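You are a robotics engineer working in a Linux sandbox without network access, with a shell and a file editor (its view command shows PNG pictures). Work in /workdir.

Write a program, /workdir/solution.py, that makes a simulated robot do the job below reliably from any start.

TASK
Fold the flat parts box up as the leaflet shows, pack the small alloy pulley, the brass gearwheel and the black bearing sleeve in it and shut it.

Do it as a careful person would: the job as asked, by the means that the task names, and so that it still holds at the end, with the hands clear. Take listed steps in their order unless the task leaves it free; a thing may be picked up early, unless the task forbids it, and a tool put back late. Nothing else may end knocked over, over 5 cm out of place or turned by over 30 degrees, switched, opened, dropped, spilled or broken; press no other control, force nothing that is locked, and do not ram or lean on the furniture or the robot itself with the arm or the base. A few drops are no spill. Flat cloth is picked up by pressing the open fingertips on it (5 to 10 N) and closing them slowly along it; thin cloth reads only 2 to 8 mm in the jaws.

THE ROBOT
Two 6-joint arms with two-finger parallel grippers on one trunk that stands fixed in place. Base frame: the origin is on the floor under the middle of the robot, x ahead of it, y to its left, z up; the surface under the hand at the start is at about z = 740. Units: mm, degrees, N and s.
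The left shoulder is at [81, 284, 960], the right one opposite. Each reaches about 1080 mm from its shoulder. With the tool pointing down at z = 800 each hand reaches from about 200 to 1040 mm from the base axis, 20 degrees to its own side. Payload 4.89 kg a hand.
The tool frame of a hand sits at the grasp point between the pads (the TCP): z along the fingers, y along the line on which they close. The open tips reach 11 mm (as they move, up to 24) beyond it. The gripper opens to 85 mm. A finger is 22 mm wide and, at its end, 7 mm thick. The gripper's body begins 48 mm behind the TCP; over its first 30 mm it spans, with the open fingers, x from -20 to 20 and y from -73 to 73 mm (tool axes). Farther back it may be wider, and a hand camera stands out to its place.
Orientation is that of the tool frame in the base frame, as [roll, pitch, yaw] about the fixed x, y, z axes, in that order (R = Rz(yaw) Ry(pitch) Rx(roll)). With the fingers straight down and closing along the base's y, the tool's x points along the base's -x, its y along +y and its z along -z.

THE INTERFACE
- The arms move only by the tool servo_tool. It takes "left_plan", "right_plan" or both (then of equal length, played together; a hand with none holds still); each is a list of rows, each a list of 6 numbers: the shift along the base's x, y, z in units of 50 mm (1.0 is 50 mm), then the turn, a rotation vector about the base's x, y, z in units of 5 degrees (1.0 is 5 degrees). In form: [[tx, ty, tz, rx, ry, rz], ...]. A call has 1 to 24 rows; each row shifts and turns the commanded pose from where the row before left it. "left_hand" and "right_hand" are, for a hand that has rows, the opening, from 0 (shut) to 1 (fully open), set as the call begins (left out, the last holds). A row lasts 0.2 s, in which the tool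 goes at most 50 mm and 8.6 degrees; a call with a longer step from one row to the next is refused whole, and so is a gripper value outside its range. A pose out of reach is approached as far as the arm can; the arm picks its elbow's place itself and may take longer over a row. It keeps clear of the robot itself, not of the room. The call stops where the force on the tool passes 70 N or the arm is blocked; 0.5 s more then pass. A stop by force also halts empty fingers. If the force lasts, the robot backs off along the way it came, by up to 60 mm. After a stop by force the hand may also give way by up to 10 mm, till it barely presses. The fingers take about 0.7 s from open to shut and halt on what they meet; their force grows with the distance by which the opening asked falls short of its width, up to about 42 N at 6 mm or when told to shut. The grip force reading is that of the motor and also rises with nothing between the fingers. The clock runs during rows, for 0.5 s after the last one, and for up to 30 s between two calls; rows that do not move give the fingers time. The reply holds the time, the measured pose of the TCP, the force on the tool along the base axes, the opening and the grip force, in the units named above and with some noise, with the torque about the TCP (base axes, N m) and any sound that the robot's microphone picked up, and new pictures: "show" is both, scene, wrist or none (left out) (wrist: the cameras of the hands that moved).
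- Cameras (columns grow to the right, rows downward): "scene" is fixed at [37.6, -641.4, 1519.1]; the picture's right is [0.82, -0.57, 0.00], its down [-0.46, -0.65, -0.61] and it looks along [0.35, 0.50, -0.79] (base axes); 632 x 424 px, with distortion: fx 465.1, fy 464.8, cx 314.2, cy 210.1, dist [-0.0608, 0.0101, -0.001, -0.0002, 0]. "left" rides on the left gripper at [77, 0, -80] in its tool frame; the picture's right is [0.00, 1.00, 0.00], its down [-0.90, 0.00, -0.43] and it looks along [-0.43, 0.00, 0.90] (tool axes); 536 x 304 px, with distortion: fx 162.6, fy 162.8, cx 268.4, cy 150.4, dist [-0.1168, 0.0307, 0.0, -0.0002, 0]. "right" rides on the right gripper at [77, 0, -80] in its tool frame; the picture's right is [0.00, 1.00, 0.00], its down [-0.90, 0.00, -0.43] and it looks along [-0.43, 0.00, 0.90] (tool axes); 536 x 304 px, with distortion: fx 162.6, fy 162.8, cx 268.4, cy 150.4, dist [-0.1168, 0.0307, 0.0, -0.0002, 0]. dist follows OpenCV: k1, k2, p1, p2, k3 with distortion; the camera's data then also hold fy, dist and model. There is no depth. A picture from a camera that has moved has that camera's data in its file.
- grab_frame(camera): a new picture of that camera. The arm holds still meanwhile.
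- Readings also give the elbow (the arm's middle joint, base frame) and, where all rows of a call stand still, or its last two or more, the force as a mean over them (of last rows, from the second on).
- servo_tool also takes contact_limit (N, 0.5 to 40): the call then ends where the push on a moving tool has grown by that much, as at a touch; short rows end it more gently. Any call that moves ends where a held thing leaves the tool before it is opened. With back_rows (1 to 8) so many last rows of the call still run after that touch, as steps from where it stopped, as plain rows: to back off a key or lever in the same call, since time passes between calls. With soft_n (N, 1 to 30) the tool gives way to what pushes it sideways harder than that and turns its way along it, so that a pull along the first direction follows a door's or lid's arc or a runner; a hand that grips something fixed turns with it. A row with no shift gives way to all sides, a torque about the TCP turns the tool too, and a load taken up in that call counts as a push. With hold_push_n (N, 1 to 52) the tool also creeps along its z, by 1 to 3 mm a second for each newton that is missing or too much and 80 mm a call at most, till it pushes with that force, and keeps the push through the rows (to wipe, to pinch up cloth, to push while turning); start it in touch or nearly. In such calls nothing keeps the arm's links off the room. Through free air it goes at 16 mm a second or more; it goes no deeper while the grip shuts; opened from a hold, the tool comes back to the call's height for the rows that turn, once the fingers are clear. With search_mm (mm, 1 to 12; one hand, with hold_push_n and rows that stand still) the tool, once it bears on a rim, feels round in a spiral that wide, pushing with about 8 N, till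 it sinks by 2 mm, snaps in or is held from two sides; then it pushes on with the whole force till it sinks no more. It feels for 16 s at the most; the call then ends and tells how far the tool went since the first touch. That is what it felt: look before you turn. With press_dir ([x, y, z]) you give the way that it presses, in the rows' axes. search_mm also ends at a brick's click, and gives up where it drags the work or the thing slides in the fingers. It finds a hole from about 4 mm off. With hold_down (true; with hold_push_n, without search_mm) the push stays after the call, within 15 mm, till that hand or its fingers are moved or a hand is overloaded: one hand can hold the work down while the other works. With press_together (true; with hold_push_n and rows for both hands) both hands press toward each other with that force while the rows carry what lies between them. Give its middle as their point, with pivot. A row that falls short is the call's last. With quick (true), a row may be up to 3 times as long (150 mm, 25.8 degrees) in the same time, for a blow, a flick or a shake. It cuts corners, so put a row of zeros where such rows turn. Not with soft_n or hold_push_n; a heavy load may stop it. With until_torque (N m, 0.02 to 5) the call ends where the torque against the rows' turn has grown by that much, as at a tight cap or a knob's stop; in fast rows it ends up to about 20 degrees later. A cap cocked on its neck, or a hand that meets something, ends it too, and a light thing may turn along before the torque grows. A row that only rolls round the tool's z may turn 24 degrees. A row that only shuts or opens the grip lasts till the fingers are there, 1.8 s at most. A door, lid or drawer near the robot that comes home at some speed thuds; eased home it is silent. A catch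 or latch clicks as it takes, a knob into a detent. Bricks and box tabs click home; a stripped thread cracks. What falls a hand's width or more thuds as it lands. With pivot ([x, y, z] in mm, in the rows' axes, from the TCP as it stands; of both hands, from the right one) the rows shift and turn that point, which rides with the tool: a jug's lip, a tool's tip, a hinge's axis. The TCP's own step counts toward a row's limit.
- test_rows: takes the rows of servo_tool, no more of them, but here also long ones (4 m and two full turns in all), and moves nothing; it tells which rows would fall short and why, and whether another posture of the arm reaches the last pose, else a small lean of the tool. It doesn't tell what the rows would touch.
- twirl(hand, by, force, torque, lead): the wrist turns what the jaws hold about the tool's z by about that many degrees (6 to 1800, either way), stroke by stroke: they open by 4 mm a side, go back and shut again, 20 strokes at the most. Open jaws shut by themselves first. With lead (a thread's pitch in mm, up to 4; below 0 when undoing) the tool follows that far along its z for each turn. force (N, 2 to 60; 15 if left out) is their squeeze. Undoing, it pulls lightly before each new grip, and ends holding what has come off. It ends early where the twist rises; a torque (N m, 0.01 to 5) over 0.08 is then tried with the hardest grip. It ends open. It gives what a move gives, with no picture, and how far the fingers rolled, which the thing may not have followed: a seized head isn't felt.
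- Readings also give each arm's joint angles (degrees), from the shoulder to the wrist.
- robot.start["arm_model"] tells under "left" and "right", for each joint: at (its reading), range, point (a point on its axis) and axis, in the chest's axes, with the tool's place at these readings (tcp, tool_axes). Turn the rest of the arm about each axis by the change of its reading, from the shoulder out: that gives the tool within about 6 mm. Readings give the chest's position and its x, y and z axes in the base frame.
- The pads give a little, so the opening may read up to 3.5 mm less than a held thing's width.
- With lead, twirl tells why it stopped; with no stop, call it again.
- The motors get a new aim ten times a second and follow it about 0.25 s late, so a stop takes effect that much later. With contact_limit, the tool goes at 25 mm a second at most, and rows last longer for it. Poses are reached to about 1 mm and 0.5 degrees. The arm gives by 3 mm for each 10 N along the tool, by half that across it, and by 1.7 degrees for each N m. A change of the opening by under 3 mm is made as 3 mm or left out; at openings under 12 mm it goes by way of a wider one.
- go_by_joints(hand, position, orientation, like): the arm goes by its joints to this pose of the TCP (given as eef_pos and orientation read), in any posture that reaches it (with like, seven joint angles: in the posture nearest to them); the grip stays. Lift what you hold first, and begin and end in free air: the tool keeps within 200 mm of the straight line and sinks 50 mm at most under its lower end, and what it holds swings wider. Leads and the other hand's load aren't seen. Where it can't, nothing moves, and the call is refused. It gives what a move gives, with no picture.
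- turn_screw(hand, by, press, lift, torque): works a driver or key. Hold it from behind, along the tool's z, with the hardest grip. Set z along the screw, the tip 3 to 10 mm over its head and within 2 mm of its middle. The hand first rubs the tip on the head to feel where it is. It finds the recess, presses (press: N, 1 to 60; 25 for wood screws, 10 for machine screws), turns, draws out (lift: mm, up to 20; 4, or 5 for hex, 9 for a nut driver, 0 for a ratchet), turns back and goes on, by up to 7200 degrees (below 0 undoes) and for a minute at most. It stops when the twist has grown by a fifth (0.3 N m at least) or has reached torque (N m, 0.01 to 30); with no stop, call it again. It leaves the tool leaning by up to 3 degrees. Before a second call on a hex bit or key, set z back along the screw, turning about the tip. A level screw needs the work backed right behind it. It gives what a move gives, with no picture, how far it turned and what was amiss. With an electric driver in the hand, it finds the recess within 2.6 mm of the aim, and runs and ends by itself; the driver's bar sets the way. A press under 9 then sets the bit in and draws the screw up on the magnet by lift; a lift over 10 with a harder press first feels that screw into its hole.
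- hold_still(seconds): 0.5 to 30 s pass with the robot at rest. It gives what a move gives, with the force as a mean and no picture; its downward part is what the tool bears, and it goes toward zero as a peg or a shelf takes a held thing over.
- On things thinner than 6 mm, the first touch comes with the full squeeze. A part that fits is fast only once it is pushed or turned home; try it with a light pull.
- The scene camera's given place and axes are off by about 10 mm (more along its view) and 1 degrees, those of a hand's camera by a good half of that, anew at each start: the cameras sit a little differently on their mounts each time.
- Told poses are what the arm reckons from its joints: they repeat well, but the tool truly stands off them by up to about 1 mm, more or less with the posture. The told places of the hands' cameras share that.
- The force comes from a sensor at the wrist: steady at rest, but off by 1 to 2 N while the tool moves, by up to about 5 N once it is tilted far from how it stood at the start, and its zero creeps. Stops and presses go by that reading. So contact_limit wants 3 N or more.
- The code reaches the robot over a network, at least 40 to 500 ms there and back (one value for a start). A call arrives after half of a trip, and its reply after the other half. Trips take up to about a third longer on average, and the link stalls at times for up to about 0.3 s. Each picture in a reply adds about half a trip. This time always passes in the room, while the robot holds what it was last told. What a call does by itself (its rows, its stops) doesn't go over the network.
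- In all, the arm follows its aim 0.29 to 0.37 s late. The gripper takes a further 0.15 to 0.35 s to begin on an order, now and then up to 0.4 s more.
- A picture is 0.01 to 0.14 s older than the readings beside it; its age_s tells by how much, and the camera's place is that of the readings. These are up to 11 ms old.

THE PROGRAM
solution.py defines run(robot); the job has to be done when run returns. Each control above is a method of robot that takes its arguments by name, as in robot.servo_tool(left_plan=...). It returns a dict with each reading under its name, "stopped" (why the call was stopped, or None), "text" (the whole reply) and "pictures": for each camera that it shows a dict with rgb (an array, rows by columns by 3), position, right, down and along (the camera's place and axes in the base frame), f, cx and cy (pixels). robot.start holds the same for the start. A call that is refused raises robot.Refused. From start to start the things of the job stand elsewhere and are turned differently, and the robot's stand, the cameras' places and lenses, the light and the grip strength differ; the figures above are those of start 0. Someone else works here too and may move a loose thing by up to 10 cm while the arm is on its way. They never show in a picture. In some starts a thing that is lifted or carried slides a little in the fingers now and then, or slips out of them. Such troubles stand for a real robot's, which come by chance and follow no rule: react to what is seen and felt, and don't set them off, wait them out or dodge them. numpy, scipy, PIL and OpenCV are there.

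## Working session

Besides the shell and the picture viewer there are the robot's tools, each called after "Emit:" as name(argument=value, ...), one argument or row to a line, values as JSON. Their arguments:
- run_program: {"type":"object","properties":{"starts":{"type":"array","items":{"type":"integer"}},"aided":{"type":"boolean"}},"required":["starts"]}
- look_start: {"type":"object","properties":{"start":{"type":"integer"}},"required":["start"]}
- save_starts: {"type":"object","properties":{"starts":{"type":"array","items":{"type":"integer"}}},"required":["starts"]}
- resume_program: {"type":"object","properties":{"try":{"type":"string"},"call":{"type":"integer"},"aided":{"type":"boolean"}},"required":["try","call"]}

Start 0 reads:
time_s: 0.0
left_eef_pos: [588.9, 365.9, 998.5]
left_orientation: [-180.0, 0.0, 179.9]
left_ft_force: [0.0, 0.0, 0.0]
left_moment: [0.0, 0.0, 0.0]
left_opening: 85.3
left_finger_force: 0.0
left_joint angles: [-8.8, 6.6, 0.0, 104.5, 111.2, 90.0, -8.9]
left_elbow: [109.9, 421.2, 1381.8]
right_eef_pos: [547.8, -117.9, 1043.3]
right_orientation: [-180.0, 0.0, 179.9]
right_ft_force: [0.0, 0.0, 0.0]
right_moment: [0.0, 0.0, 0.0]
right_opening: 85.3
right_finger_force: 0.1
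right_joint angles: [18.3, 10.5, 0.0, 93.2, 103.7, 90.0, 18.3]
right_elbow: [131.0, -389.0, 1378.0]
chest position: [0.1, -0.0, 960.0]
chest axes: [[1.0, -0.0004, 0.0], [0.0004, 1.0, 0.0], [0.0, 0.0, 1.0]]
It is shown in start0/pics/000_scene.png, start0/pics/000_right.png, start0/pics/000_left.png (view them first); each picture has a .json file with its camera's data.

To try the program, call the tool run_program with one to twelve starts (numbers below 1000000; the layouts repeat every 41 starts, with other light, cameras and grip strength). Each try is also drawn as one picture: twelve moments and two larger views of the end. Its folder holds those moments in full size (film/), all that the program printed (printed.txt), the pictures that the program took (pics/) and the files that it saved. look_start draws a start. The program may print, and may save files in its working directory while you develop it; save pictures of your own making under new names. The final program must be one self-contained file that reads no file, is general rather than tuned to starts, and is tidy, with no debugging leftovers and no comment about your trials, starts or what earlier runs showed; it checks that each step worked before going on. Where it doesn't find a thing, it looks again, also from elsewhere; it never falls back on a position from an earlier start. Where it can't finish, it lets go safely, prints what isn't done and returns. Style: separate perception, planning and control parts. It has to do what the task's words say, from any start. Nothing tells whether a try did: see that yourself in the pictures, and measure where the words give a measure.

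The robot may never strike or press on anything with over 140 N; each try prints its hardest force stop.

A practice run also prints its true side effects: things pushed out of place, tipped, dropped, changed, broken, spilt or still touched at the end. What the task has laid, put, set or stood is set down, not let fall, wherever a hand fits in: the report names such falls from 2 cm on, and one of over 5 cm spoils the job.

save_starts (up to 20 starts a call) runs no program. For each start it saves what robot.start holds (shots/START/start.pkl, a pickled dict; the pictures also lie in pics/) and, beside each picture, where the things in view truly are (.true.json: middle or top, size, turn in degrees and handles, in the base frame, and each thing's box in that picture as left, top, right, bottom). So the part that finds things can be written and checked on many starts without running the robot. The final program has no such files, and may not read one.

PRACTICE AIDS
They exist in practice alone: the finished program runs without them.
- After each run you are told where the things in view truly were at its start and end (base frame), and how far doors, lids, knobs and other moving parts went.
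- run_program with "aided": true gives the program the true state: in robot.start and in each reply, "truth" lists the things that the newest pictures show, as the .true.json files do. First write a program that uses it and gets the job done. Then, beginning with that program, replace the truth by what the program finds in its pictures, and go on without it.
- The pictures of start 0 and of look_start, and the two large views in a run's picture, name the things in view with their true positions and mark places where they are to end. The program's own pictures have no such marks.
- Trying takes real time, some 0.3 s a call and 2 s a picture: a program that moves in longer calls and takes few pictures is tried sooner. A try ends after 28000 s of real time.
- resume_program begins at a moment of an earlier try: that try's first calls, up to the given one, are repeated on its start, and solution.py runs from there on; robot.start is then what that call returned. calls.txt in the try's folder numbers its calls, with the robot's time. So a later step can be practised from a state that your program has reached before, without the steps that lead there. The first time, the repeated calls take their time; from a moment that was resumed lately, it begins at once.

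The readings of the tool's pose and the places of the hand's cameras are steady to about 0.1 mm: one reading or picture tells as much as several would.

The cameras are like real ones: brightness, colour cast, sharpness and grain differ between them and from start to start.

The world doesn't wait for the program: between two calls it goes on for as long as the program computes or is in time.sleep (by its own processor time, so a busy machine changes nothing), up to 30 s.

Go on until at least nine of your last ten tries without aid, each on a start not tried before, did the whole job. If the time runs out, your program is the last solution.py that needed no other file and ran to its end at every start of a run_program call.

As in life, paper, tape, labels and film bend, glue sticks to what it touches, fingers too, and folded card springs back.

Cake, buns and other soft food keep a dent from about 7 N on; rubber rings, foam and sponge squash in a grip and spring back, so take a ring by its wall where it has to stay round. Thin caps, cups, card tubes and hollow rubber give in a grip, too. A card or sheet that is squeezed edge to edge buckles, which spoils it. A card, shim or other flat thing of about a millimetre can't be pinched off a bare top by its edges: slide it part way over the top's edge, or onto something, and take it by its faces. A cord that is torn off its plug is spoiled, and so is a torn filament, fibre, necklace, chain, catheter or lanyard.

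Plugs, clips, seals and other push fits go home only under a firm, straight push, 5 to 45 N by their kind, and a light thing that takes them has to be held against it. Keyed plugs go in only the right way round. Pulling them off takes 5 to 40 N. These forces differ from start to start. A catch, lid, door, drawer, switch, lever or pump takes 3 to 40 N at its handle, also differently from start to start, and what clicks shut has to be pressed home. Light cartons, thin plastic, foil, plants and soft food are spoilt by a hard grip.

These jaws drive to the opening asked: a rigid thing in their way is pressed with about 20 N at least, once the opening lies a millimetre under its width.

```bash
cd /workdir; ls -laR . | head -50; cat start0/pics/*.json; nproc; free -g; python3 -c "import cv2, scipy, numpy; print(cv2.__version__, scipy.__version__, numpy.__version__)"
```

```text
.:
total 16
drwxr-xr-x  4 agent agent 4096 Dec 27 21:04 .
drwxr-xr-x 22 root  root  4096 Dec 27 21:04 ..
drwxr-xr-x  2 agent agent 4096 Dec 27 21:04 pics
drwxr-xr-x  3 agent agent 4096 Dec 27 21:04 start0

./pics:
total 8
drwxr-xr-x 2 agent agent 4096 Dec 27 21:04 .
drwxr-xr-x 4 agent agent 4096 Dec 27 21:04 ..

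./start0:
total 12
drwxr-xr-x 3 agent agent 4096 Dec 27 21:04 .
drwxr-xr-x 4 agent agent 4096 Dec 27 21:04 ..
drwxr-xr-x 2 agent agent 4096 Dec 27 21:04 pics

./start0/pics:
total 864
drwxr-xr-x 2 agent agent   4096 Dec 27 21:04 .
drwxr-xr-x 3 agent agent   4096 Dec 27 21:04 ..
-rw-r--r-- 1 agent agent    266 Jan  1  1970 000_left.json
-rw-r--r-- 1 agent agent 241247 Jan  1  1970 000_left.png
-rw-r--r-- 1 agent agent    269 Jan  1  1970 000_right.json
-rw-r--r-- 1 agent agent 234109 Jan  1  1970 000_right.png
-rw-r--r-- 1 agent agent    271 Jan  1  1970 000_scene.json
-rw-r--r-- 1 agent agent 384121 Jan  1  1970 000_scene.png
{"position": [512.6, 366.3, 1078.5], "right": [0.0, 1.0, 0.0012], "down": [0.9027, -0.0005, 0.4302], "along": [0.4302, 0.0011, -0.9027], "f": 162.6, "cx": 268.4, "cy": 150.4, "fy": 162.8, "dist": [-0.1168, 0.0307, 0.0, -0.0002, 0], "model": "radial", "age_s": 0.025}{"position": [470.6, -117.1, 1123.3], "right": [0.0005, 1.0, 0.0017], "down": [0.9025, -0.0011, 0.4309], "along": [0.4309, 0.0013, -0.9025], "f": 162.6, "cx": 268.4, "cy": 150.4, "fy": 162.8, "dist": [-0.1168, 0.0307, 0.0, -0.0002, 0], "model": "radial", "age_s": 0.03}{"position": [37.6, -641.4, 1519.1], "right": [0.8194, -0.5733, 0.0], "down": [-0.4551, -0.6506, -0.608], "along": [0.3485, 0.4981, -0.794], "f": 465.1, "cx": 314.2, "cy": 210.1, "fy": 464.8, "dist": [-0.0608, 0.0101, -0.001, -0.0002, 0], "model": "radial", "age_s": 0.1}2
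               total        used        free      shared  buff/cache   available
Mem:               3           0           3           0           0           3
Swap:              0           0           0
4.12.0 1.16.1 2.3.5
```

View /workdir/start0/pics/000_scene.png

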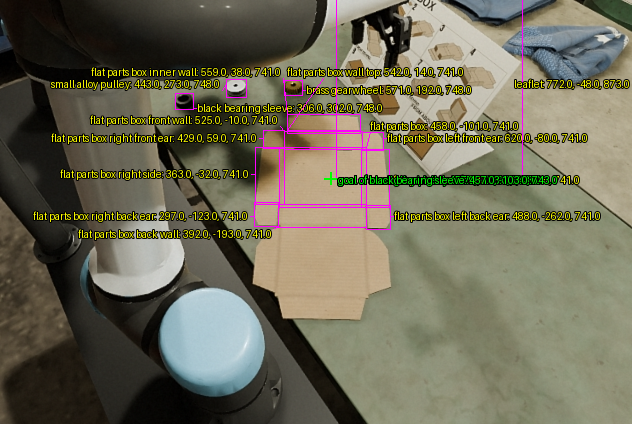

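View /workdir/start0/pics/000_right.png

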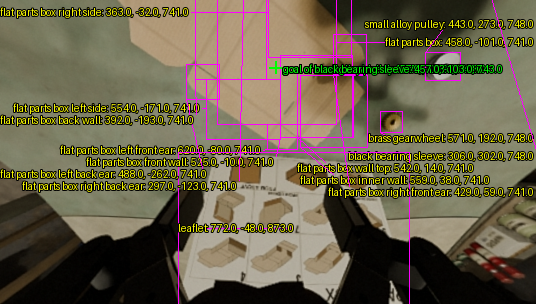

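View /workdir/start0/pics/000_left.png

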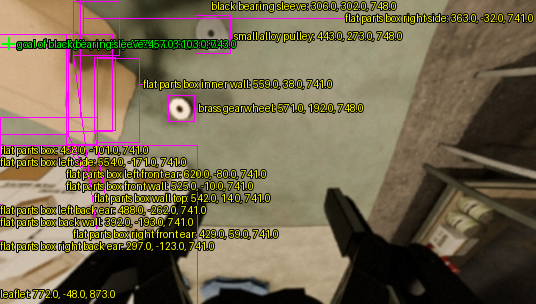

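Emit:
save_starts(
  starts=[0,1,2,3,4,5,6,7,8,9,10,11,12,13,14,15,16,17,18,19],
)

```text
shots/0: start.pkl, pics/000_scene.true.json, pics/000_right.true.json, pics/000_left.true.json
shots/1: start.pkl, pics/000_scene.true.json, pics/000_right.true.json, pics/000_left.true.json
shots/2: start.pkl, pics/000_scene.true.json, pics/000_right.true.json, pics/000_left.true.json
shots/3: start.pkl, pics/000_scene.true.json, pics/000_right.true.json, pics/000_left.true.json
shots/4: start.pkl, pics/000_scene.true.json, pics/000_right.true.json, pics/000_left.true.json
shots/5: start.pkl, pics/000_scene.true.json, pics/000_right.true.json, pics/000_left.true.json
shots/6: start.pkl, pics/000_scene.true.json, pics/000_right.true.json, pics/000_left.true.json
shots/7: start.pkl, pics/000_scene.true.json, pics/000_right.true.json, pics/000_left.true.json
shots/8: start.pkl, pics/000_scene.true.json, pics/000_right.true.json, pics/000_left.true.json
shots/9: start.pkl, pics/000_scene.true.json, pics/000_right.true.json, pics/000_left.true.json
shots/10: start.pkl, pics/000_scene.true.json, pics/000_right.true.json, pics/000_left.true.json
shots/11: start.pkl, pics/000_scene.true.json, pics/000_right.true.json, pics/000_left.true.json
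shots/12: start.pkl, pics/000_scene.true.json, pics/000_right.true.json, pics/000_left.true.json
shots/13: start.pkl, pics/000_scene.true.json, pics/000_right.true.json, pics/000_left.true.json
shots/14: start.pkl, pics/000_scene.true.json, pics/000_right.true.json, pics/000_left.true.json
shots/15: start.pkl, pics/000_scene.true.json, pics/000_right.true.json, pics/000_left.true.json
shots/16: start.pkl, pics/000_scene.true.json, pics/000_right.true.json, pics/000_left.true.json
shots/17: start.pkl, pics/000_scene.true.json, pics/000_right.true.json, pics/000_left.true.json
shots/18: start.pkl, pics/000_scene.true.json, pics/000_right.true.json, pics/000_left.true.json
shots/19: start.pkl, pics/000_scene.true.json, pics/000_right.true.json, pics/000_left.true.json
```

```bash
cd /workdir; ls -R shots/0; cat shots/0/pics/000_scene.true.json; echo; python3 -c "
import pickle
d=pickle.load(open('shots/0/start.pkl','rb'))
for k,v in d.items():
    if k!='pictures': print(k, v)
    else:
        for c,p in v.items(): print(c,{a:(b if a!='rgb' else b.shape) for a,b in p.items()})
"; which gcc g++ cc clang; pip list 2>/dev/null
```

```text
shots/0:
pics
start.pkl

shots/0/pics:
000_left.json
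000_left.png
000_left.true.json
000_right.json
000_right.png
000_right.true.json
000_scene.json
000_scene.png
000_scene.true.json
{"time_s": 0.0, "things": [{"name": "flat parts box", "centre": [458.0, -101.0, 741.0], "size": [183.0, 173.0, 3.0], "yaw": 144.0, "tilt": 0, "foot_top_z": [740.0, 743.0], "box": [279, 147, 366, 207]}, {"name": "small alloy pulley", "centre": [443.0, 273.0, 748.0], "size": [52.0, 52.0, 17.0], "yaw": -92.0, "tilt": 0, "foot_top_z": [740.0, 757.0], "box": [226, 79, 246, 97]}, {"name": "flat parts box inside", "top": [457.0, -103.0, 743.0], "size": [156.0, 136.0], "yaw": 144.0}, {"name": "brass gearwheel", "centre": [571.0, 192.0, 748.0], "size": [48.0, 47.0, 16.0], "yaw": -84.0, "tilt": 0, "foot_top_z": [740.0, 756.0], "box": [284, 80, 302, 95]}, {"name": "black bearing sleeve", "centre": [306.0, 302.0, 748.0], "size": [44.0, 44.0, 17.0], "yaw": -39.0, "tilt": 0, "foot_top_z": [740.0, 757.0], "box": [175, 93, 193, 109]}, {"name": "flat parts box left side", "centre": [554.0, -171.0, 741.0], "moves": "turns", "axis": [-0.59, -0.81, 0.0], "pivot": [532.0, -155.0, 741.0], "now": 0.0, "shut_open": [90.0, 0.0], "box": [361, 149, 389, 207]}, {"name": "flat parts box left front ear", "centre": [620.0, -80.0, 741.0], "handles": [[625.0, -55.0, 741.0]], "moves": "turns", "axis": [0.81, -0.59, 0.0], "pivot": [603.0, -104.0, 741.0], "now": -0.0, "shut_open": [90.0, 0.0], "box": [362, 132, 383, 150]}, {"name": "leaflet", "centre": [772.0, -48.0, 873.0], "size": [420.0, 193.0, 265.0], "yaw": -95.0, "tilt": 0, "foot_top_z": [740.0, 1005.0], "box": [336, -8, 522, 179]}, {"name": "flat parts box front wall", "centre": [525.0, -10.0, 741.0], "moves": "turns", "axis": [0.81, -0.59, 0.0], "pivot": [509.0, -31.0, 741.0], "now": -0.0, "shut_open": [90.0, 0.0], "box":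 [284, 131, 362, 149]}, {"name": "flat parts box wall top", "centre": [542.0, 14.0, 741.0], "moves": "turns", "axis": [0.81, -0.59, 0.0], "pivot": [540.0, 12.0, 741.0], "now": -0.0, "shut_open": [90.0, 0.0], "box": [287, 130, 360, 133]}, {"name": "flat parts box left back ear", "centre": [488.0, -262.0, 741.0], "handles": [[466.0, -274.0, 741.0]], "moves": "turns", "axis": [-0.81, 0.59, 0.0], "pivot": [506.0, -238.0, 741.0], "now": 0.0, "shut_open": [90.0, 0.0], "box": [366, 205, 390, 229]}, {"name": "flat parts box inner wall", "centre": [559.0, 38.0, 741.0], "handles": [[570.0, 53.0, 741.0]], "moves": "turns", "axis": [0.81, -0.59, 0.0], "pivot": [544.0, 17.0, 741.0], "now": -0.0, "shut_open": [90.0, 0.0], "box": [287, 114, 360, 131]}, {"name": "flat parts box back wall", "centre": [392.0, -193.0, 741.0], "moves": "turns", "axis": [-0.81, 0.59, 0.0], "pivot": [407.0, -172.0, 741.0], "now": -0.0, "shut_open": [90.0, 0.0], "box": [278, 204, 366, 227]}, {"name": "flat parts box right side", "centre": [363.0, -32.0, 741.0], "moves": "turns", "axis": [0.59, 0.81, 0.0], "pivot": [384.0, -48.0, 741.0], "now": 0.0, "shut_open": [90.0, 0.0], "box": [255, 147, 284, 204]}, {"name": "flat parts box right front ear", "centre": [429.0, 59.0, 741.0], "handles": [[445.0, 75.0, 741.0]], "moves": "turns", "axis": [0.81, -0.59, 0.0], "pivot": [411.0, 36.0, 741.0], "now": -0.0, "shut_open": [90.0, 0.0], "box": [263, 130, 284, 148]}, {"name": "flat parts box right back ear", "centre": [297.0, -123.0, 741.0], "handles": [[287.0, -144.0, 741.0]], "moves": "turns", "axis": [-0.81, 0.59, 0.0], "pivot": [313.0, -99.0, 741.0], "now": 0.0, "shut_open": [90.0, 0.0], "box": [254, 202, 278, 226]}]}
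stopped None
text time_s: 0.0
left_eef_pos: [588.9, 365.9, 998.5]
left_orientation: [-180.0, 0.0, 179.9]
left_ft_force: [0.0, 0.0, 0.0]
left_moment: [0.0, 0.0, 0.0]
left_opening: 85.3
left_finger_force: 0.0
left_joint angles: [-8.8, 6.6, 0.0, 104.5, 111.2, 90.0, -8.9]
left_elbow: [109.9, 421.2, 1381.8]
right_eef_pos: [547.8, -117.9, 1043.3]
right_orientation: [-180.0, 0.0, 179.9]
right_ft_force: [0.0, 0.0, 0.0]
right_moment: [0.0, 0.0, 0.0]
right_opening: 85.3
right_finger_force: 0.1
right_joint angles: [18.3, 10.5, 0.0, 93.2, 103.7, 90.0, 18.3]
right_elbow: [131.0, -389.0, 1378.0]
chest position: [0.1, -0.0, 960.0]
chest axes: [[1.0, -0.0004, 0.0], [0.0004, 1.0, 0.0], [0.0, 0.0, 1.0]]
time_s 0.0
left_eef_pos [588.9, 365.9, 998.5]
left_orientation [-180.0, 0.0, 179.9]
left_ft_force [0.0, 0.0, 0.0]
left_moment [0.0, 0.0, 0.0]
left_opening 85.3
left_finger_force 0.0
left_joint angles [-8.8, 6.6, 0.0, 104.5, 111.2, 90.0, -8.9]
left_elbow [109.9, 421.2, 1381.8]
right_eef_pos [547.8, -117.9, 1043.3]
right_orientation [-180.0, 0.0, 179.9]
right_ft_force [0.0, 0.0, 0.0]
right_moment [0.0, 0.0, 0.0]
right_opening 85.3
right_finger_force 0.1
right_joint angles [18.3, 10.5, 0.0, 93.2, 103.7, 90.0, 18.3]
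right_elbow [131.0, -389.0, 1378.0]
chest position [0.1, -0.0, 960.0]
chest axes [[1.0, -0.0004, 0.0], [0.0004, 1.0, 0.0], [0.0, 0.0, 1.0]]
scene {'position': array([  37.6, -641.4, 1519.1]), 'right': array([ 0.8194, -0.5733,  0.    ]), 'down': array([-0.4551, -0.6506, -0.608 ]), 'along': array([ 0.3485,  0.4981, -0.794 ]), 'f': 465.1, 'cx': 314.2, 'cy': 210.1, 'fy': 464.8, 'dist': array([-0.0608,  0.0101, -0.001 , -0.0002,  0.    ]), 'model': 'radial', 'age_s': 0.1, 'rgb': (424, 632, 3)}
right {'position': array([ 470.6, -117.1, 1123.3]), 'right': array([5.0e-04, 1.0e+00, 1.7e-03]), 'down': array([ 0.9025, -0.0011,  0.4309]), 'along': array([ 0.4309,  0.0013, -0.9025]), 'f': 162.6, 'cx': 268.4, 'cy': 150.4, 'fy': 162.8, 'dist': array([-0.1168,  0.0307,  0.    , -0.0002,  0.    ]), 'model': 'radial', 'age_s': 0.03, 'rgb': (304, 536, 3)}
left {'position': array([ 512.6,  366.3, 1078.5]), 'right': array([0.    , 1.    , 0.0012]), 'down': array([ 9.027e-01, -5.000e-04,  4.302e-01]), 'along': array([ 0.4302,  0.0011, -0.9027]), 'f': 162.6, 'cx': 268.4, 'cy': 150.4, 'fy': 162.8, 'dist': array([-0.1168,  0.0307,  0.    , -0.0002,  0.    ]), 'model': 'radial', 'age_s': 0.025, 'rgb': (304, 536, 3)}
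arm_model {'left': {'at': [-8.81, 6.63, 0.0, 104.55, 111.16, 90.01, -8.85], 'range': [[-170.0, 170.0], [-95.0, 112.0], [0.0, 0.0], [2.0, 164.0], [-66.0, 273.0], [-170.0, 170.0], [-175.0, 175.0]], 'point': [[60.0, 420.0, 0.0], [81.1, 283.6, 0.0], [81.1, 283.6, 0.0], [109.6, 420.6, 422.2], [470.8, 476.6, 280.5], [490.3, 351.1, 280.5], [589.0, 366.4, 180.5]], 'axis': [[0.0, 0.0, -1.0], [-0.1532, 0.9882, 0.0], [0.0, 0.0, 0.0], [-0.1532, 0.9882, 0.0], [0.1532, -0.9882, 0.0], [0.9882, 0.1532, -0.0003], [0.0003, -0.0001, 1.0]], 'slides': [False, False, False, False, False, False, False], 'tcp': [589.0, 366.4, 38.4], 'tool_axes': [[-1.0, 0.0007, 0.0003], [0.0007, 1.0, 0.0001], [-0.0003, 0.0001, -1.0]]}, 'right': {'at': [18.28, 10.48, 0.0, 93.18, 103.68, 89.98, 18.33], 'range': [[-170.0, 170.0], [-95.0, 112.0], [0.0, 0.0], [2.0, 164.0], [-66.0, 273.0], [-170.0, 170.0], [-175.0, 175.0]], 'point': [[60.0, -420.0, 0.0], [16.7, -289.0, 0.0], [16.7, -289.0, 0.0], [131.2, -389.1, 417.9], [492.9, -269.6, 325.4], [453.0, -149.0, 325.4], [548.0, -117.6, 225.4]], 'axis': [[0.0, 0.0, 1.0], [-0.3137, 0.9495, 0.0], [0.0, 0.0, 0.0], [-0.3137, 0.9495, 0.0], [0.3137, -0.9495, 0.0], [-0.9495, -0.3137, -0.0004], [0.0003, 0.0005, -1.0]], 'slides': [False, False, False, False, False, False, False], 'tcp': [548.0, -117.5, 83.3], 'tool_axes': [[-1.0, 0.0008, -0.0003], [0.0008, 1.0, 0.0005], [0.0003, 0.0005, -1.0]]}}which: no gcc in (/usr/local/sbin:/usr/local/bin:/usr/sbin:/usr/bin:/sbin:/bin)
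which: no g++ in (/usr/local/sbin:/usr/local/bin:/usr/sbin:/usr/bin:/sbin:/bin)
which: no cc in (/usr/local/sbin:/usr/local/bin:/usr/sbin:/usr/bin:/sbin:/bin)
which: no clang in (/usr/local/sbin:/usr/local/bin:/usr/sbin:/usr/bin:/sbin:/bin)
```

```bash
cd /workdir; mkdir -p v; cat > summ.py <<'E'
import json,glob,pickle,sys
for s in range(41):
    try: d=pickle.load(open(f'shots/{s}/start.pkl','rb'))
    except: continue
    th={}
    for c in ['scene','left','right']:
        for t in json.load(open(f'shots/{s}/pics/000_{c}.true.json'))['things']: th[t['name']]=t
    b=th['flat parts box']; 
    print(s,'box',b['centre'],b['size'],b['yaw'],'in',th.get('flat parts box inside',{}).get('size'), 'leaf',th['leaflet']['centre'],th['leaflet']['size'],th['leaflet']['yaw'])
    print('     ',[(n.split()[-1],t['centre'],t['size']) for n,t in th.items() if 'box' not in n and n!='leaflet'])
    print('     ',d['scene']['position'], d['left_eef_pos'],d['right_eef_pos'], [n for n in th if 'box' in n and n not in ('flat parts box','flat parts box inside') ].__len__())
E
python3 summ.py
python3 -c "
import cv2,numpy as np
ims=[cv2.imread(f'shots/{s}/pics/000_scene.png') for s in range(20)]
for k in range(0,20,6):
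    l=ims[k:k+6]
    while len(l)<6: l.append(l[0]*0)
    cv2.imwrite(f'v/sc{k}.png',np.vstack([np.hstack(l[:3]),np.hstack(l[3:])]))
"
```

```text
0 box [458.0, -101.0, 741.0] [183.0, 173.0, 3.0] 144.0 in [156.0, 136.0] leaf [772.0, -48.0, 873.0] [420.0, 193.0, 265.0] -95.0
      [('pulley', [443.0, 273.0, 748.0], [52.0, 52.0, 17.0]), ('gearwheel', [571.0, 192.0, 748.0], [48.0, 47.0, 16.0]), ('sleeve', [306.0, 302.0, 748.0], [44.0, 44.0, 17.0])]Traceback (most recent call last):
  File "/workdir/summ.py", line 11, in <module>
    print('     ',d['scene']['position'], d['left_eef_pos'],d['right_eef_pos'], [n for n in th if 'box' in n and n not in ('flat parts box','flat parts box inside') ].__len__())
                  ~^^^^^^^^^
KeyError: 'scene'
```

View /workdir/v/sc0.png

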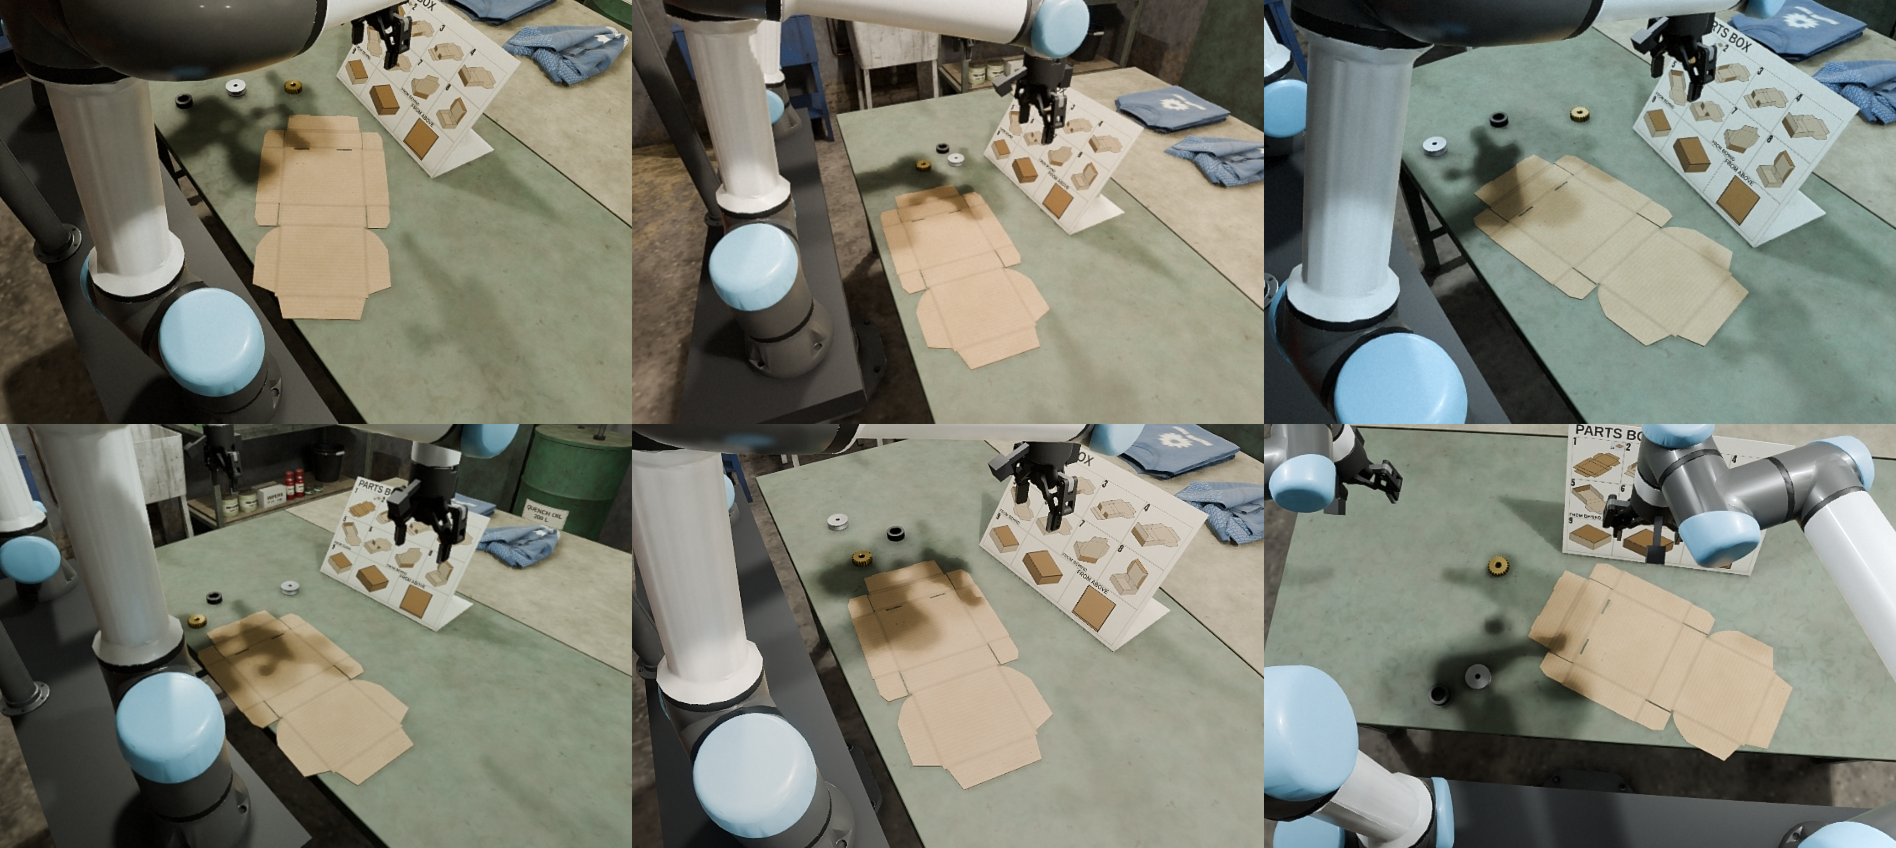

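Emit:
save_starts(
  starts=[20,21,22,23,24,25,26,27,28,29,30,31,32,33,34,35,36,37,38,39],
)

```text
shots/20: start.pkl, pics/000_scene.true.json, pics/000_right.true.json, pics/000_left.true.json
shots/21: start.pkl, pics/000_scene.true.json, pics/000_right.true.json, pics/000_left.true.json
shots/22: start.pkl, pics/000_scene.true.json, pics/000_right.true.json, pics/000_left.true.json
shots/23: start.pkl, pics/000_scene.true.json, pics/000_right.true.json, pics/000_left.true.json
shots/24: start.pkl, pics/000_scene.true.json, pics/000_right.true.json, pics/000_left.true.json
shots/25: start.pkl, pics/000_scene.true.json, pics/000_right.true.json, pics/000_left.true.json
shots/26: start.pkl, pics/000_scene.true.json, pics/000_right.true.json, pics/000_left.true.json
shots/27: start.pkl, pics/000_scene.true.json, pics/000_right.true.json, pics/000_left.true.json
shots/28: start.pkl, pics/000_scene.true.json, pics/000_right.true.json, pics/000_left.true.json
shots/29: start.pkl, pics/000_scene.true.json, pics/000_right.true.json, pics/000_left.true.json
shots/30: start.pkl, pics/000_scene.true.json, pics/000_right.true.json, pics/000_left.true.json
shots/31: start.pkl, pics/000_scene.true.json, pics/000_right.true.json, pics/000_left.true.json
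shots/32: start.pkl, pics/000_scene.true.json, pics/000_right.true.json, pics/000_left.true.json
shots/33: start.pkl, pics/000_scene.true.json, pics/000_right.true.json, pics/000_left.true.json
shots/34: start.pkl, pics/000_scene.true.json, pics/000_right.true.json, pics/000_left.true.json
shots/35: start.pkl, pics/000_scene.true.json, pics/000_right.true.json, pics/000_left.true.json
shots/36: start.pkl, pics/000_scene.true.json, pics/000_right.true.json, pics/000_left.true.json
shots/37: start.pkl, pics/000_scene.true.json, pics/000_right.true.json, pics/000_left.true.json
shots/38: start.pkl, pics/000_scene.true.json, pics/000_right.true.json, pics/000_left.true.json
shots/39: start.pkl, pics/000_scene.true.json, pics/000_right.true.json, pics/000_left.true.json
```

Emit:
save_starts(
  starts=[40,41,42,43],
)

```text
shots/40: start.pkl, pics/000_scene.true.json, pics/000_right.true.json, pics/000_left.true.json
shots/41: start.pkl, pics/000_scene.true.json, pics/000_right.true.json, pics/000_left.true.json
shots/42: start.pkl, pics/000_scene.true.json, pics/000_right.true.json, pics/000_left.true.json
shots/43: start.pkl, pics/000_scene.true.json, pics/000_right.true.json, pics/000_left.true.json
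```

```bash
cd /workdir; cat > summ.py <<'E'
import json,glob,pickle,sys,numpy as np
def things(s):
    th={}
    for c in ['scene','left','right']:
        for t in json.load(open(f'shots/{s}/pics/000_{c}.true.json'))['things']: th[t['name']]=t
    return th
if __name__=='__main__':
  for s in range(44):
    d=pickle.load(open(f'shots/{s}/start.pkl','rb'))
    th=things(s)
    b=th['flat parts box']; I=lambda v:[int(round(x)) for x in v]
    print(s,'box',I(b['centre']),I(b['size']),b['yaw'],'in',I(th.get('flat parts box inside',{}).get('size',[])), 'leaf',I(th['leaflet']['centre'][:2]),th['leaflet']['yaw'],[(n.split()[-1][0],I(t['centre'][:2]),I(t['size'][1:])) for n,t in th.items() if 'box' not in n and n!='leaflet'], I(d['chest position']), round(d['chest axes'][0][1],3))
E
python3 summ.py
```

```text
0 box [458, -101, 741] [183, 173, 3] 144.0 in [156, 136] leaf [772, -48] -95.0 [('p', [443, 273], [52, 17]), ('g', [571, 192], [47, 16]), ('s', [306, 302], [44, 17])] [0, 0, 960] -0.0
1 box [430, -211, 741] [183, 173, 3] 179.0 in [156, 136] leaf [789, -98] -84.0 [('p', [574, 94], [52, 17]), ('g', [469, 100], [47, 16]), ('s', [558, 176], [44, 17])] [0, 0, 960] -0.0
2 box [472, -100, 741] [183, 173, 3] -166.0 in [156, 136] leaf [822, -156] -96.0 [('p', [338, 254], [52, 17]), ('g', [675, 173], [47, 16]), ('s', [505, 265], [44, 17])] [0, 0, 960] -0.0Traceback (most recent call last):
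  File "/workdir/summ.py", line 12, in <module>
    print(s,'box',I(b['centre']),I(b['size']),b['yaw'],'in',I(th.get('flat parts box inside',{}).get('size',[])), 'leaf',I(th['leaflet']['centre'][:2]),th['leaflet']['yaw'],[(n.split()[-1][0],I(t['centre'][:2]),I(t['size'][1:])) for n,t in th.items() if 'box' not in n and n!='leaflet'], I(d['chest position']), round(d['chest axes'][0][1],3))
                                                                                                                           ~~^^^^^^^^^^^
KeyError: 'leaflet'
```

```bash
cd /workdir; sed -i "s/    b=th\['flat parts box'\];/    th.setdefault('leaflet',{'centre':[0,0,0],'yaw':0}); b=th['flat parts box'];/" summ.py; python3 summ.py | sed 's/, /,/g'
```

```text
0 box [458,-101,741] [183,173,3] 144.0 in [156,136] leaf [772,-48] -95.0 [('p',[443,273],[52,17]),('g',[571,192],[47,16]),('s',[306,302],[44,17])] [0,0,960] -0.0
1 box [430,-211,741] [183,173,3] 179.0 in [156,136] leaf [789,-98] -84.0 [('p',[574,94],[52,17]),('g',[469,100],[47,16]),('s',[558,176],[44,17])] [0,0,960] -0.0
2 box [472,-100,741] [183,173,3] -166.0 in [156,136] leaf [822,-156] -96.0 [('p',[338,254],[52,17]),('g',[675,173],[47,16]),('s',[505,265],[44,17])] [0,0,960] -0.0
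3 box [390,-171,741] [183,173,3] 177.0 in [156,136] leaf [0,0] 0 [('p',[605,58],[52,17]),('g',[320,83],[47,16]),('s',[410,152],[44,17])] [0,0,960] -0.0
4 box [408,-106,741] [183,173,3] 175.0 in [156,136] leaf [764,-112] -81.0 [('p',[357,327],[52,17]),('g',[361,160],[47,16]),('s',[470,213],[44,17])] [0,0,960] -0.0
5 box [471,-59,741] [183,173,3] 157.0 in [156,136] leaf [753,-118] -94.0 [('p',[374,250],[52,17]),('g',[625,236],[47,16]),('s',[331,327],[44,17])] [0,0,960] -0.0
6 box [569,-245,741] [183,173,3] 149.0 in [156,136] leaf [860,-161] -97.0 [('p',[657,0],[52,17]),('g',[635,90],[47,16]),('s',[489,120],[44,17])] [0,0,960] 0.0
7 box [494,-112,741] [183,173,3] 148.0 in [156,136] leaf [863,-82] -77.0 [('p',[433,150],[52,17]),('g',[512,130],[47,16]),('s',[665,75],[44,17])] [0,0,960] -0.0
8 box [470,-131,741] [183,173,3] -168.0 in [156,136] leaf [748,-79] -88.0 [('p',[594,205],[52,17]),('g',[494,145],[47,16]),('s',[361,148],[44,17])] [0,0,960] -0.0
9 box [399,-35,741] [183,173,3] -158.0 in [156,136] leaf [731,-172] -97.0 [('p',[368,311],[52,17]),('g',[336,229],[47,16]),('s',[555,215],[44,17])] [0,0,960] -0.0
10 box [440,-19,741] [183,173,3] 169.0 in [156,136] leaf [821,20] -89.0 [('p',[660,133],[52,17]),('g',[511,217],[47,16]),('s',[322,245],[44,17])] [0,0,960] -0.0
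11 box [404,-237,741] [183,173,3] -171.0 in [156,136] leaf [831,-174] -96.0 [('p',[335,52],[52,17]),('g',[452,58],[47,16]),('s',[552,93],[44,17])] [0,0,960] 0.0
12 box [379,-13,741] [183,173,3] 174.0 in [156,136] leaf [794,32] -90.0 [('p',[376,278],[52,17]),('g',[596,327],[47,16]),('s',[461,262],[44,17])] [0,0,960] -0.0
13 box [442,-169,741] [183,173,3] 176.0 in [156,136] leaf [828,-78] -84.0 [('p',[585,142],[52,17]),('g',[632,47],[47,16]),('s',[322,124],[44,17])] [0,0,960] -0.0
14 box [430,-202,741] [183,173,3] 174.0 in [156,136] leaf [780,-164] -85.0 [('p',[518,121],[52,17]),('g',[383,218],[47,16]),('s',[384,86],[44,17])] [0,0,960] 0.0
15 box [469,-125,741] [183,173,3] 156.0 in [156,136] leaf [0,0] 0 [('p',[490,173],[52,17]),('g',[675,113],[47,16]),('s',[662,196],[44,17])] [0,0,960] -0.0
16 box [460,-138,741] [183,173,3] 160.0 in [156,136] leaf [810,-74] -90.0 [('p',[346,162],[52,17]),('g',[524,121],[47,16]),('s',[655,-13],[44,17])] [0,0,960] -0.0
17 box [441,-137,741] [183,173,3] 179.0 in [156,136] leaf [775,-200] -105.0 [('p',[684,108],[52,17]),('g',[496,178],[47,16]),('s',[301,79],[44,17])] [0,0,960] -0.0
18 box [402,-204,741] [183,173,3] -154.0 in [156,136] leaf [752,-186] -94.0 [('p',[332,214],[52,17]),('g',[543,114],[47,16]),('s',[240,131],[44,17])] [0,0,960] -0.0
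19 box [456,-200,741] [183,173,3] -179.0 in [156,136] leaf [738,-299] -83.0 [('p',[412,181],[52,17]),('g',[313,168],[47,16]),('s',[602,1],[44,17])] [0,0,960] -0.0
20 box [419,-178,741] [183,173,3] -170.0 in [156,136] leaf [745,-273] -88.0 [('p',[357,42],[52,17]),('g',[447,124],[47,16]),('s',[565,145],[44,17])] [0,0,960] -0.0
21 box [464,-248,741] [183,173,3] 149.0 in [156,136] leaf [777,-155] -89.0 [('p',[393,120],[52,17]),('g',[589,189],[47,16]),('s',[588,52],[44,17])] [0,0,960] 0.0
22 box [488,-238,741] [183,173,3] 165.0 in [156,136] leaf [870,-142] -94.0 [('p',[487,52],[52,17]),('g',[556,213],[47,16]),('s',[573,133],[44,17])] [0,0,960] -0.0
23 box [434,-30,741] [183,173,3] 179.0 in [156,136] leaf [762,42] -71.0 [('p',[324,362],[52,17]),('g',[421,272],[47,16]),('s',[408,379],[44,17])] [0,0,960] 0.0
24 box [438,-191,741] [183,173,3] 145.0 in [156,136] leaf [765,-120] -95.0 [('p',[519,78],[52,17]),('g',[433,56],[47,16]),('s',[423,181],[44,17])] [0,0,960] -0.0
25 box [446,-81,741] [183,173,3] 158.0 in [156,136] leaf [787,-119] -92.0 [('p',[403,155],[52,17]),('g',[636,72],[47,16]),('s',[591,183],[44,17])] [0,0,960] -0.0
26 box [536,-114,741] [183,173,3] -143.0 in [156,136] leaf [0,0] 0 [('p',[485,219],[52,17]),('g',[575,265],[47,16]),('s',[655,103],[44,17])] [0,0,960] -0.0
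27 box [436,-1,741] [183,173,3] 149.0 in [156,136] leaf [779,-86] -81.0 [('p',[410,308],[52,17]),('g',[362,196],[47,16]),('s',[585,197],[44,17])] [0,0,960] -0.0
28 box [505,-62,741] [183,173,3] 171.0 in [156,136] leaf [777,-133] -106.0 [('p',[410,259],[52,17]),('g',[343,171],[47,16]),('s',[599,264],[44,17])] [0,0,960] 0.0
29 box [431,-220,741] [183,173,3] -162.0 in [156,136] leaf [792,-216] -108.0 [('p',[457,85],[52,17]),('g',[492,260],[47,16]),('s',[608,292],[44,17])] [0,0,960] -0.0
30 box [486,-181,741] [183,173,3] 150.0 in [156,136] leaf [776,-232] -85.0 [('p',[314,32],[52,17]),('g',[408,166],[47,16]),('s',[576,88],[44,17])] [0,0,960] -0.0
31 box [493,-178,741] [183,173,3] 169.0 in [156,136] leaf [817,-187] -82.0 [('p',[407,128],[52,17]),('g',[639,25],[47,16]),('s',[609,220],[44,17])] [0,0,960] -0.0
32 box [358,-180,741] [183,173,3] 177.0 in [156,136] leaf [706,-177] -83.0 [('p',[324,80],[52,17]),('g',[497,204],[47,16]),('s',[440,102],[44,17])] [0,0,960] -0.0
33 box [477,-86,741] [183,173,3] -175.0 in [156,136] leaf [754,-220] -84.0 [('p',[330,172],[52,17]),('g',[515,153],[47,16]),('s',[426,277],[44,17])] [0,0,960] -0.0
34 box [508,-150,741] [183,173,3] -171.0 in [156,136] leaf [800,-177] -91.0 [('p',[323,13],[52,17]),('g',[417,156],[47,16]),('s',[557,123],[44,17])] [0,0,960] -0.0
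35 box [385,-102,741] [183,173,3] -177.0 in [156,136] leaf [734,-104] -90.0 [('p',[633,227],[52,17]),('g',[466,208],[47,16]),('s',[372,157],[44,17])] [0,0,960] -0.0
36 box [437,-55,741] [183,173,3] -171.0 in [156,136] leaf [791,-33] -91.0 [('p',[423,363],[52,17]),('g',[426,287],[47,16]),('s',[557,239],[44,17])] [0,0,960] -0.0
37 box [521,-148,741] [183,173,3] -167.0 in [156,136] leaf [811,-266] -83.0 [('p',[351,85],[52,17]),('g',[434,124],[47,16]),('s',[522,173],[44,17])] [0,0,960] 0.0
38 box [371,-240,741] [183,173,3] 170.0 in [156,136] leaf [750,-277] -106.0 [('p',[576,106],[52,17]),('g',[335,79],[47,16]),('s',[426,40],[44,17])] [0,0,960] 0.0
39 box [403,-144,741] [183,173,3] -173.0 in [156,136] leaf [728,-277] -105.0 [('p',[353,77],[52,17]),('g',[635,19],[47,16]),('s',[446,127],[44,17])] [0,0,960] -0.0
40 box [526,-208,741] [183,173,3] 148.0 in [156,136] leaf [872,-122] -94.0 [('p',[491,70],[52,17]),('g',[390,171],[47,16]),('s',[579,40],[44,17])] [0,0,960] -0.0
41 box [458,-101,741] [183,173,3] 144.0 in [156,136] leaf [772,-48] -95.0 [('p',[443,273],[52,17]),('g',[571,192],[47,16]),('s',[306,302],[44,17])] [0,0,960] -0.0
42 box [430,-211,741] [183,173,3] 179.0 in [156,136] leaf [789,-98] -84.0 [('p',[574,94],[52,17]),('g',[469,100],[47,16]),('s',[558,176],[44,17])] [0,0,960] -0.0
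43 box [472,-100,741] [183,173,3] -166.0 in [156,136] leaf [822,-156] -96.0 [('p',[338,254],[52,17]),('g',[675,173],[47,16]),('s',[505,265],[44,17])] [0,0,960] -0.0
```

```bash
cd /workdir; cat > lib.py <<'E'
import numpy as np, cv2, json, pickle
def project(cam,P):
    P=np.asarray(P,float); d=P-np.asarray(cam['position'])
    z=d@np.asarray(cam['along']); x=d@np.asarray(cam['right'])/z; y=d@np.asarray(cam['down'])/z
    k1,k2,p1,p2,k3=cam['dist']; r2=x*x+y*y; g=1+k1*r2+k2*r2*r2+k3*r2**3
    xd=x*g+2*p1*x*y+p2*(r2+2*x*x); yd=y*g+p1*(r2+2*y*y)+2*p2*x*y
    u=cam['f']*xd+cam['cx']; v=cam['fy']*yd+cam['cy']
    u=np.where(z>1,u,-1e4); 
    return np.stack([u,v],-1)
def rectify(cam,o,ex,ey,xr,yr,s=1.0,rgb=None):
    xs=np.arange(xr[0],xr[1],1/s); ys=np.arange(yr[0],yr[1],1/s)
    X,Y=np.meshgrid(xs,ys); P=np.asarray(o)+X[...,None]*np.asarray(ex)+Y[...,None]*np.asarray(ey)
    uv=project(cam,P).astype(np.float32)
    return cv2.remap(cam['rgb'] if rgb is None else rgb,uv[...,0],uv[...,1],cv2.INTER_CUBIC)
def start(s): return pickle.load(open(f'/workdir/shots/{s}/start.pkl','rb'))
def things(s):
    th={}
    for c in ['scene','left','right']:
        for t in json.load(open(f'/workdir/shots/{s}/pics/000_{c}.true.json'))['things']: th[t['name']]=t
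    return th
def loadpic(path):
    c=json.load(open(path.replace('.png','.json'))); c['rgb']=cv2.imread(path)[...,::-1].copy(); return c
def save(p,rgb): cv2.imwrite(p,np.ascontiguousarray(rgb[...,::-1]))
E
python3 -c "
from lib import *
ims=[]
for s in [2,5]:
  d=start(s); b=things(s)['flat parts box']; a=np.radians(b['yaw'])
  ex=np.array([np.cos(a),np.sin(a),0]); ey=np.array([-np.sin(a),np.cos(a),0])
  ims.append(rectify(d['pictures']['scene'],np.array(b['centre'])+[0,0,1],ey,ex,(-250,400),(-170,170),2.2))
save('v/a.png',np.vstack(ims))
ims=[]
for s in [2,4,8,11]:
  d=start(s); ims.append(cv2.resize(d['pictures']['scene']['rgb'][0:260,330:632],None,fx=3,fy=3,interpolation=cv2.INTER_CUBIC))
save('v/b.png',np.vstack([np.hstack(ims[:2]),np.hstack(ims[2:])]))
"
```

```text
(no output)
```

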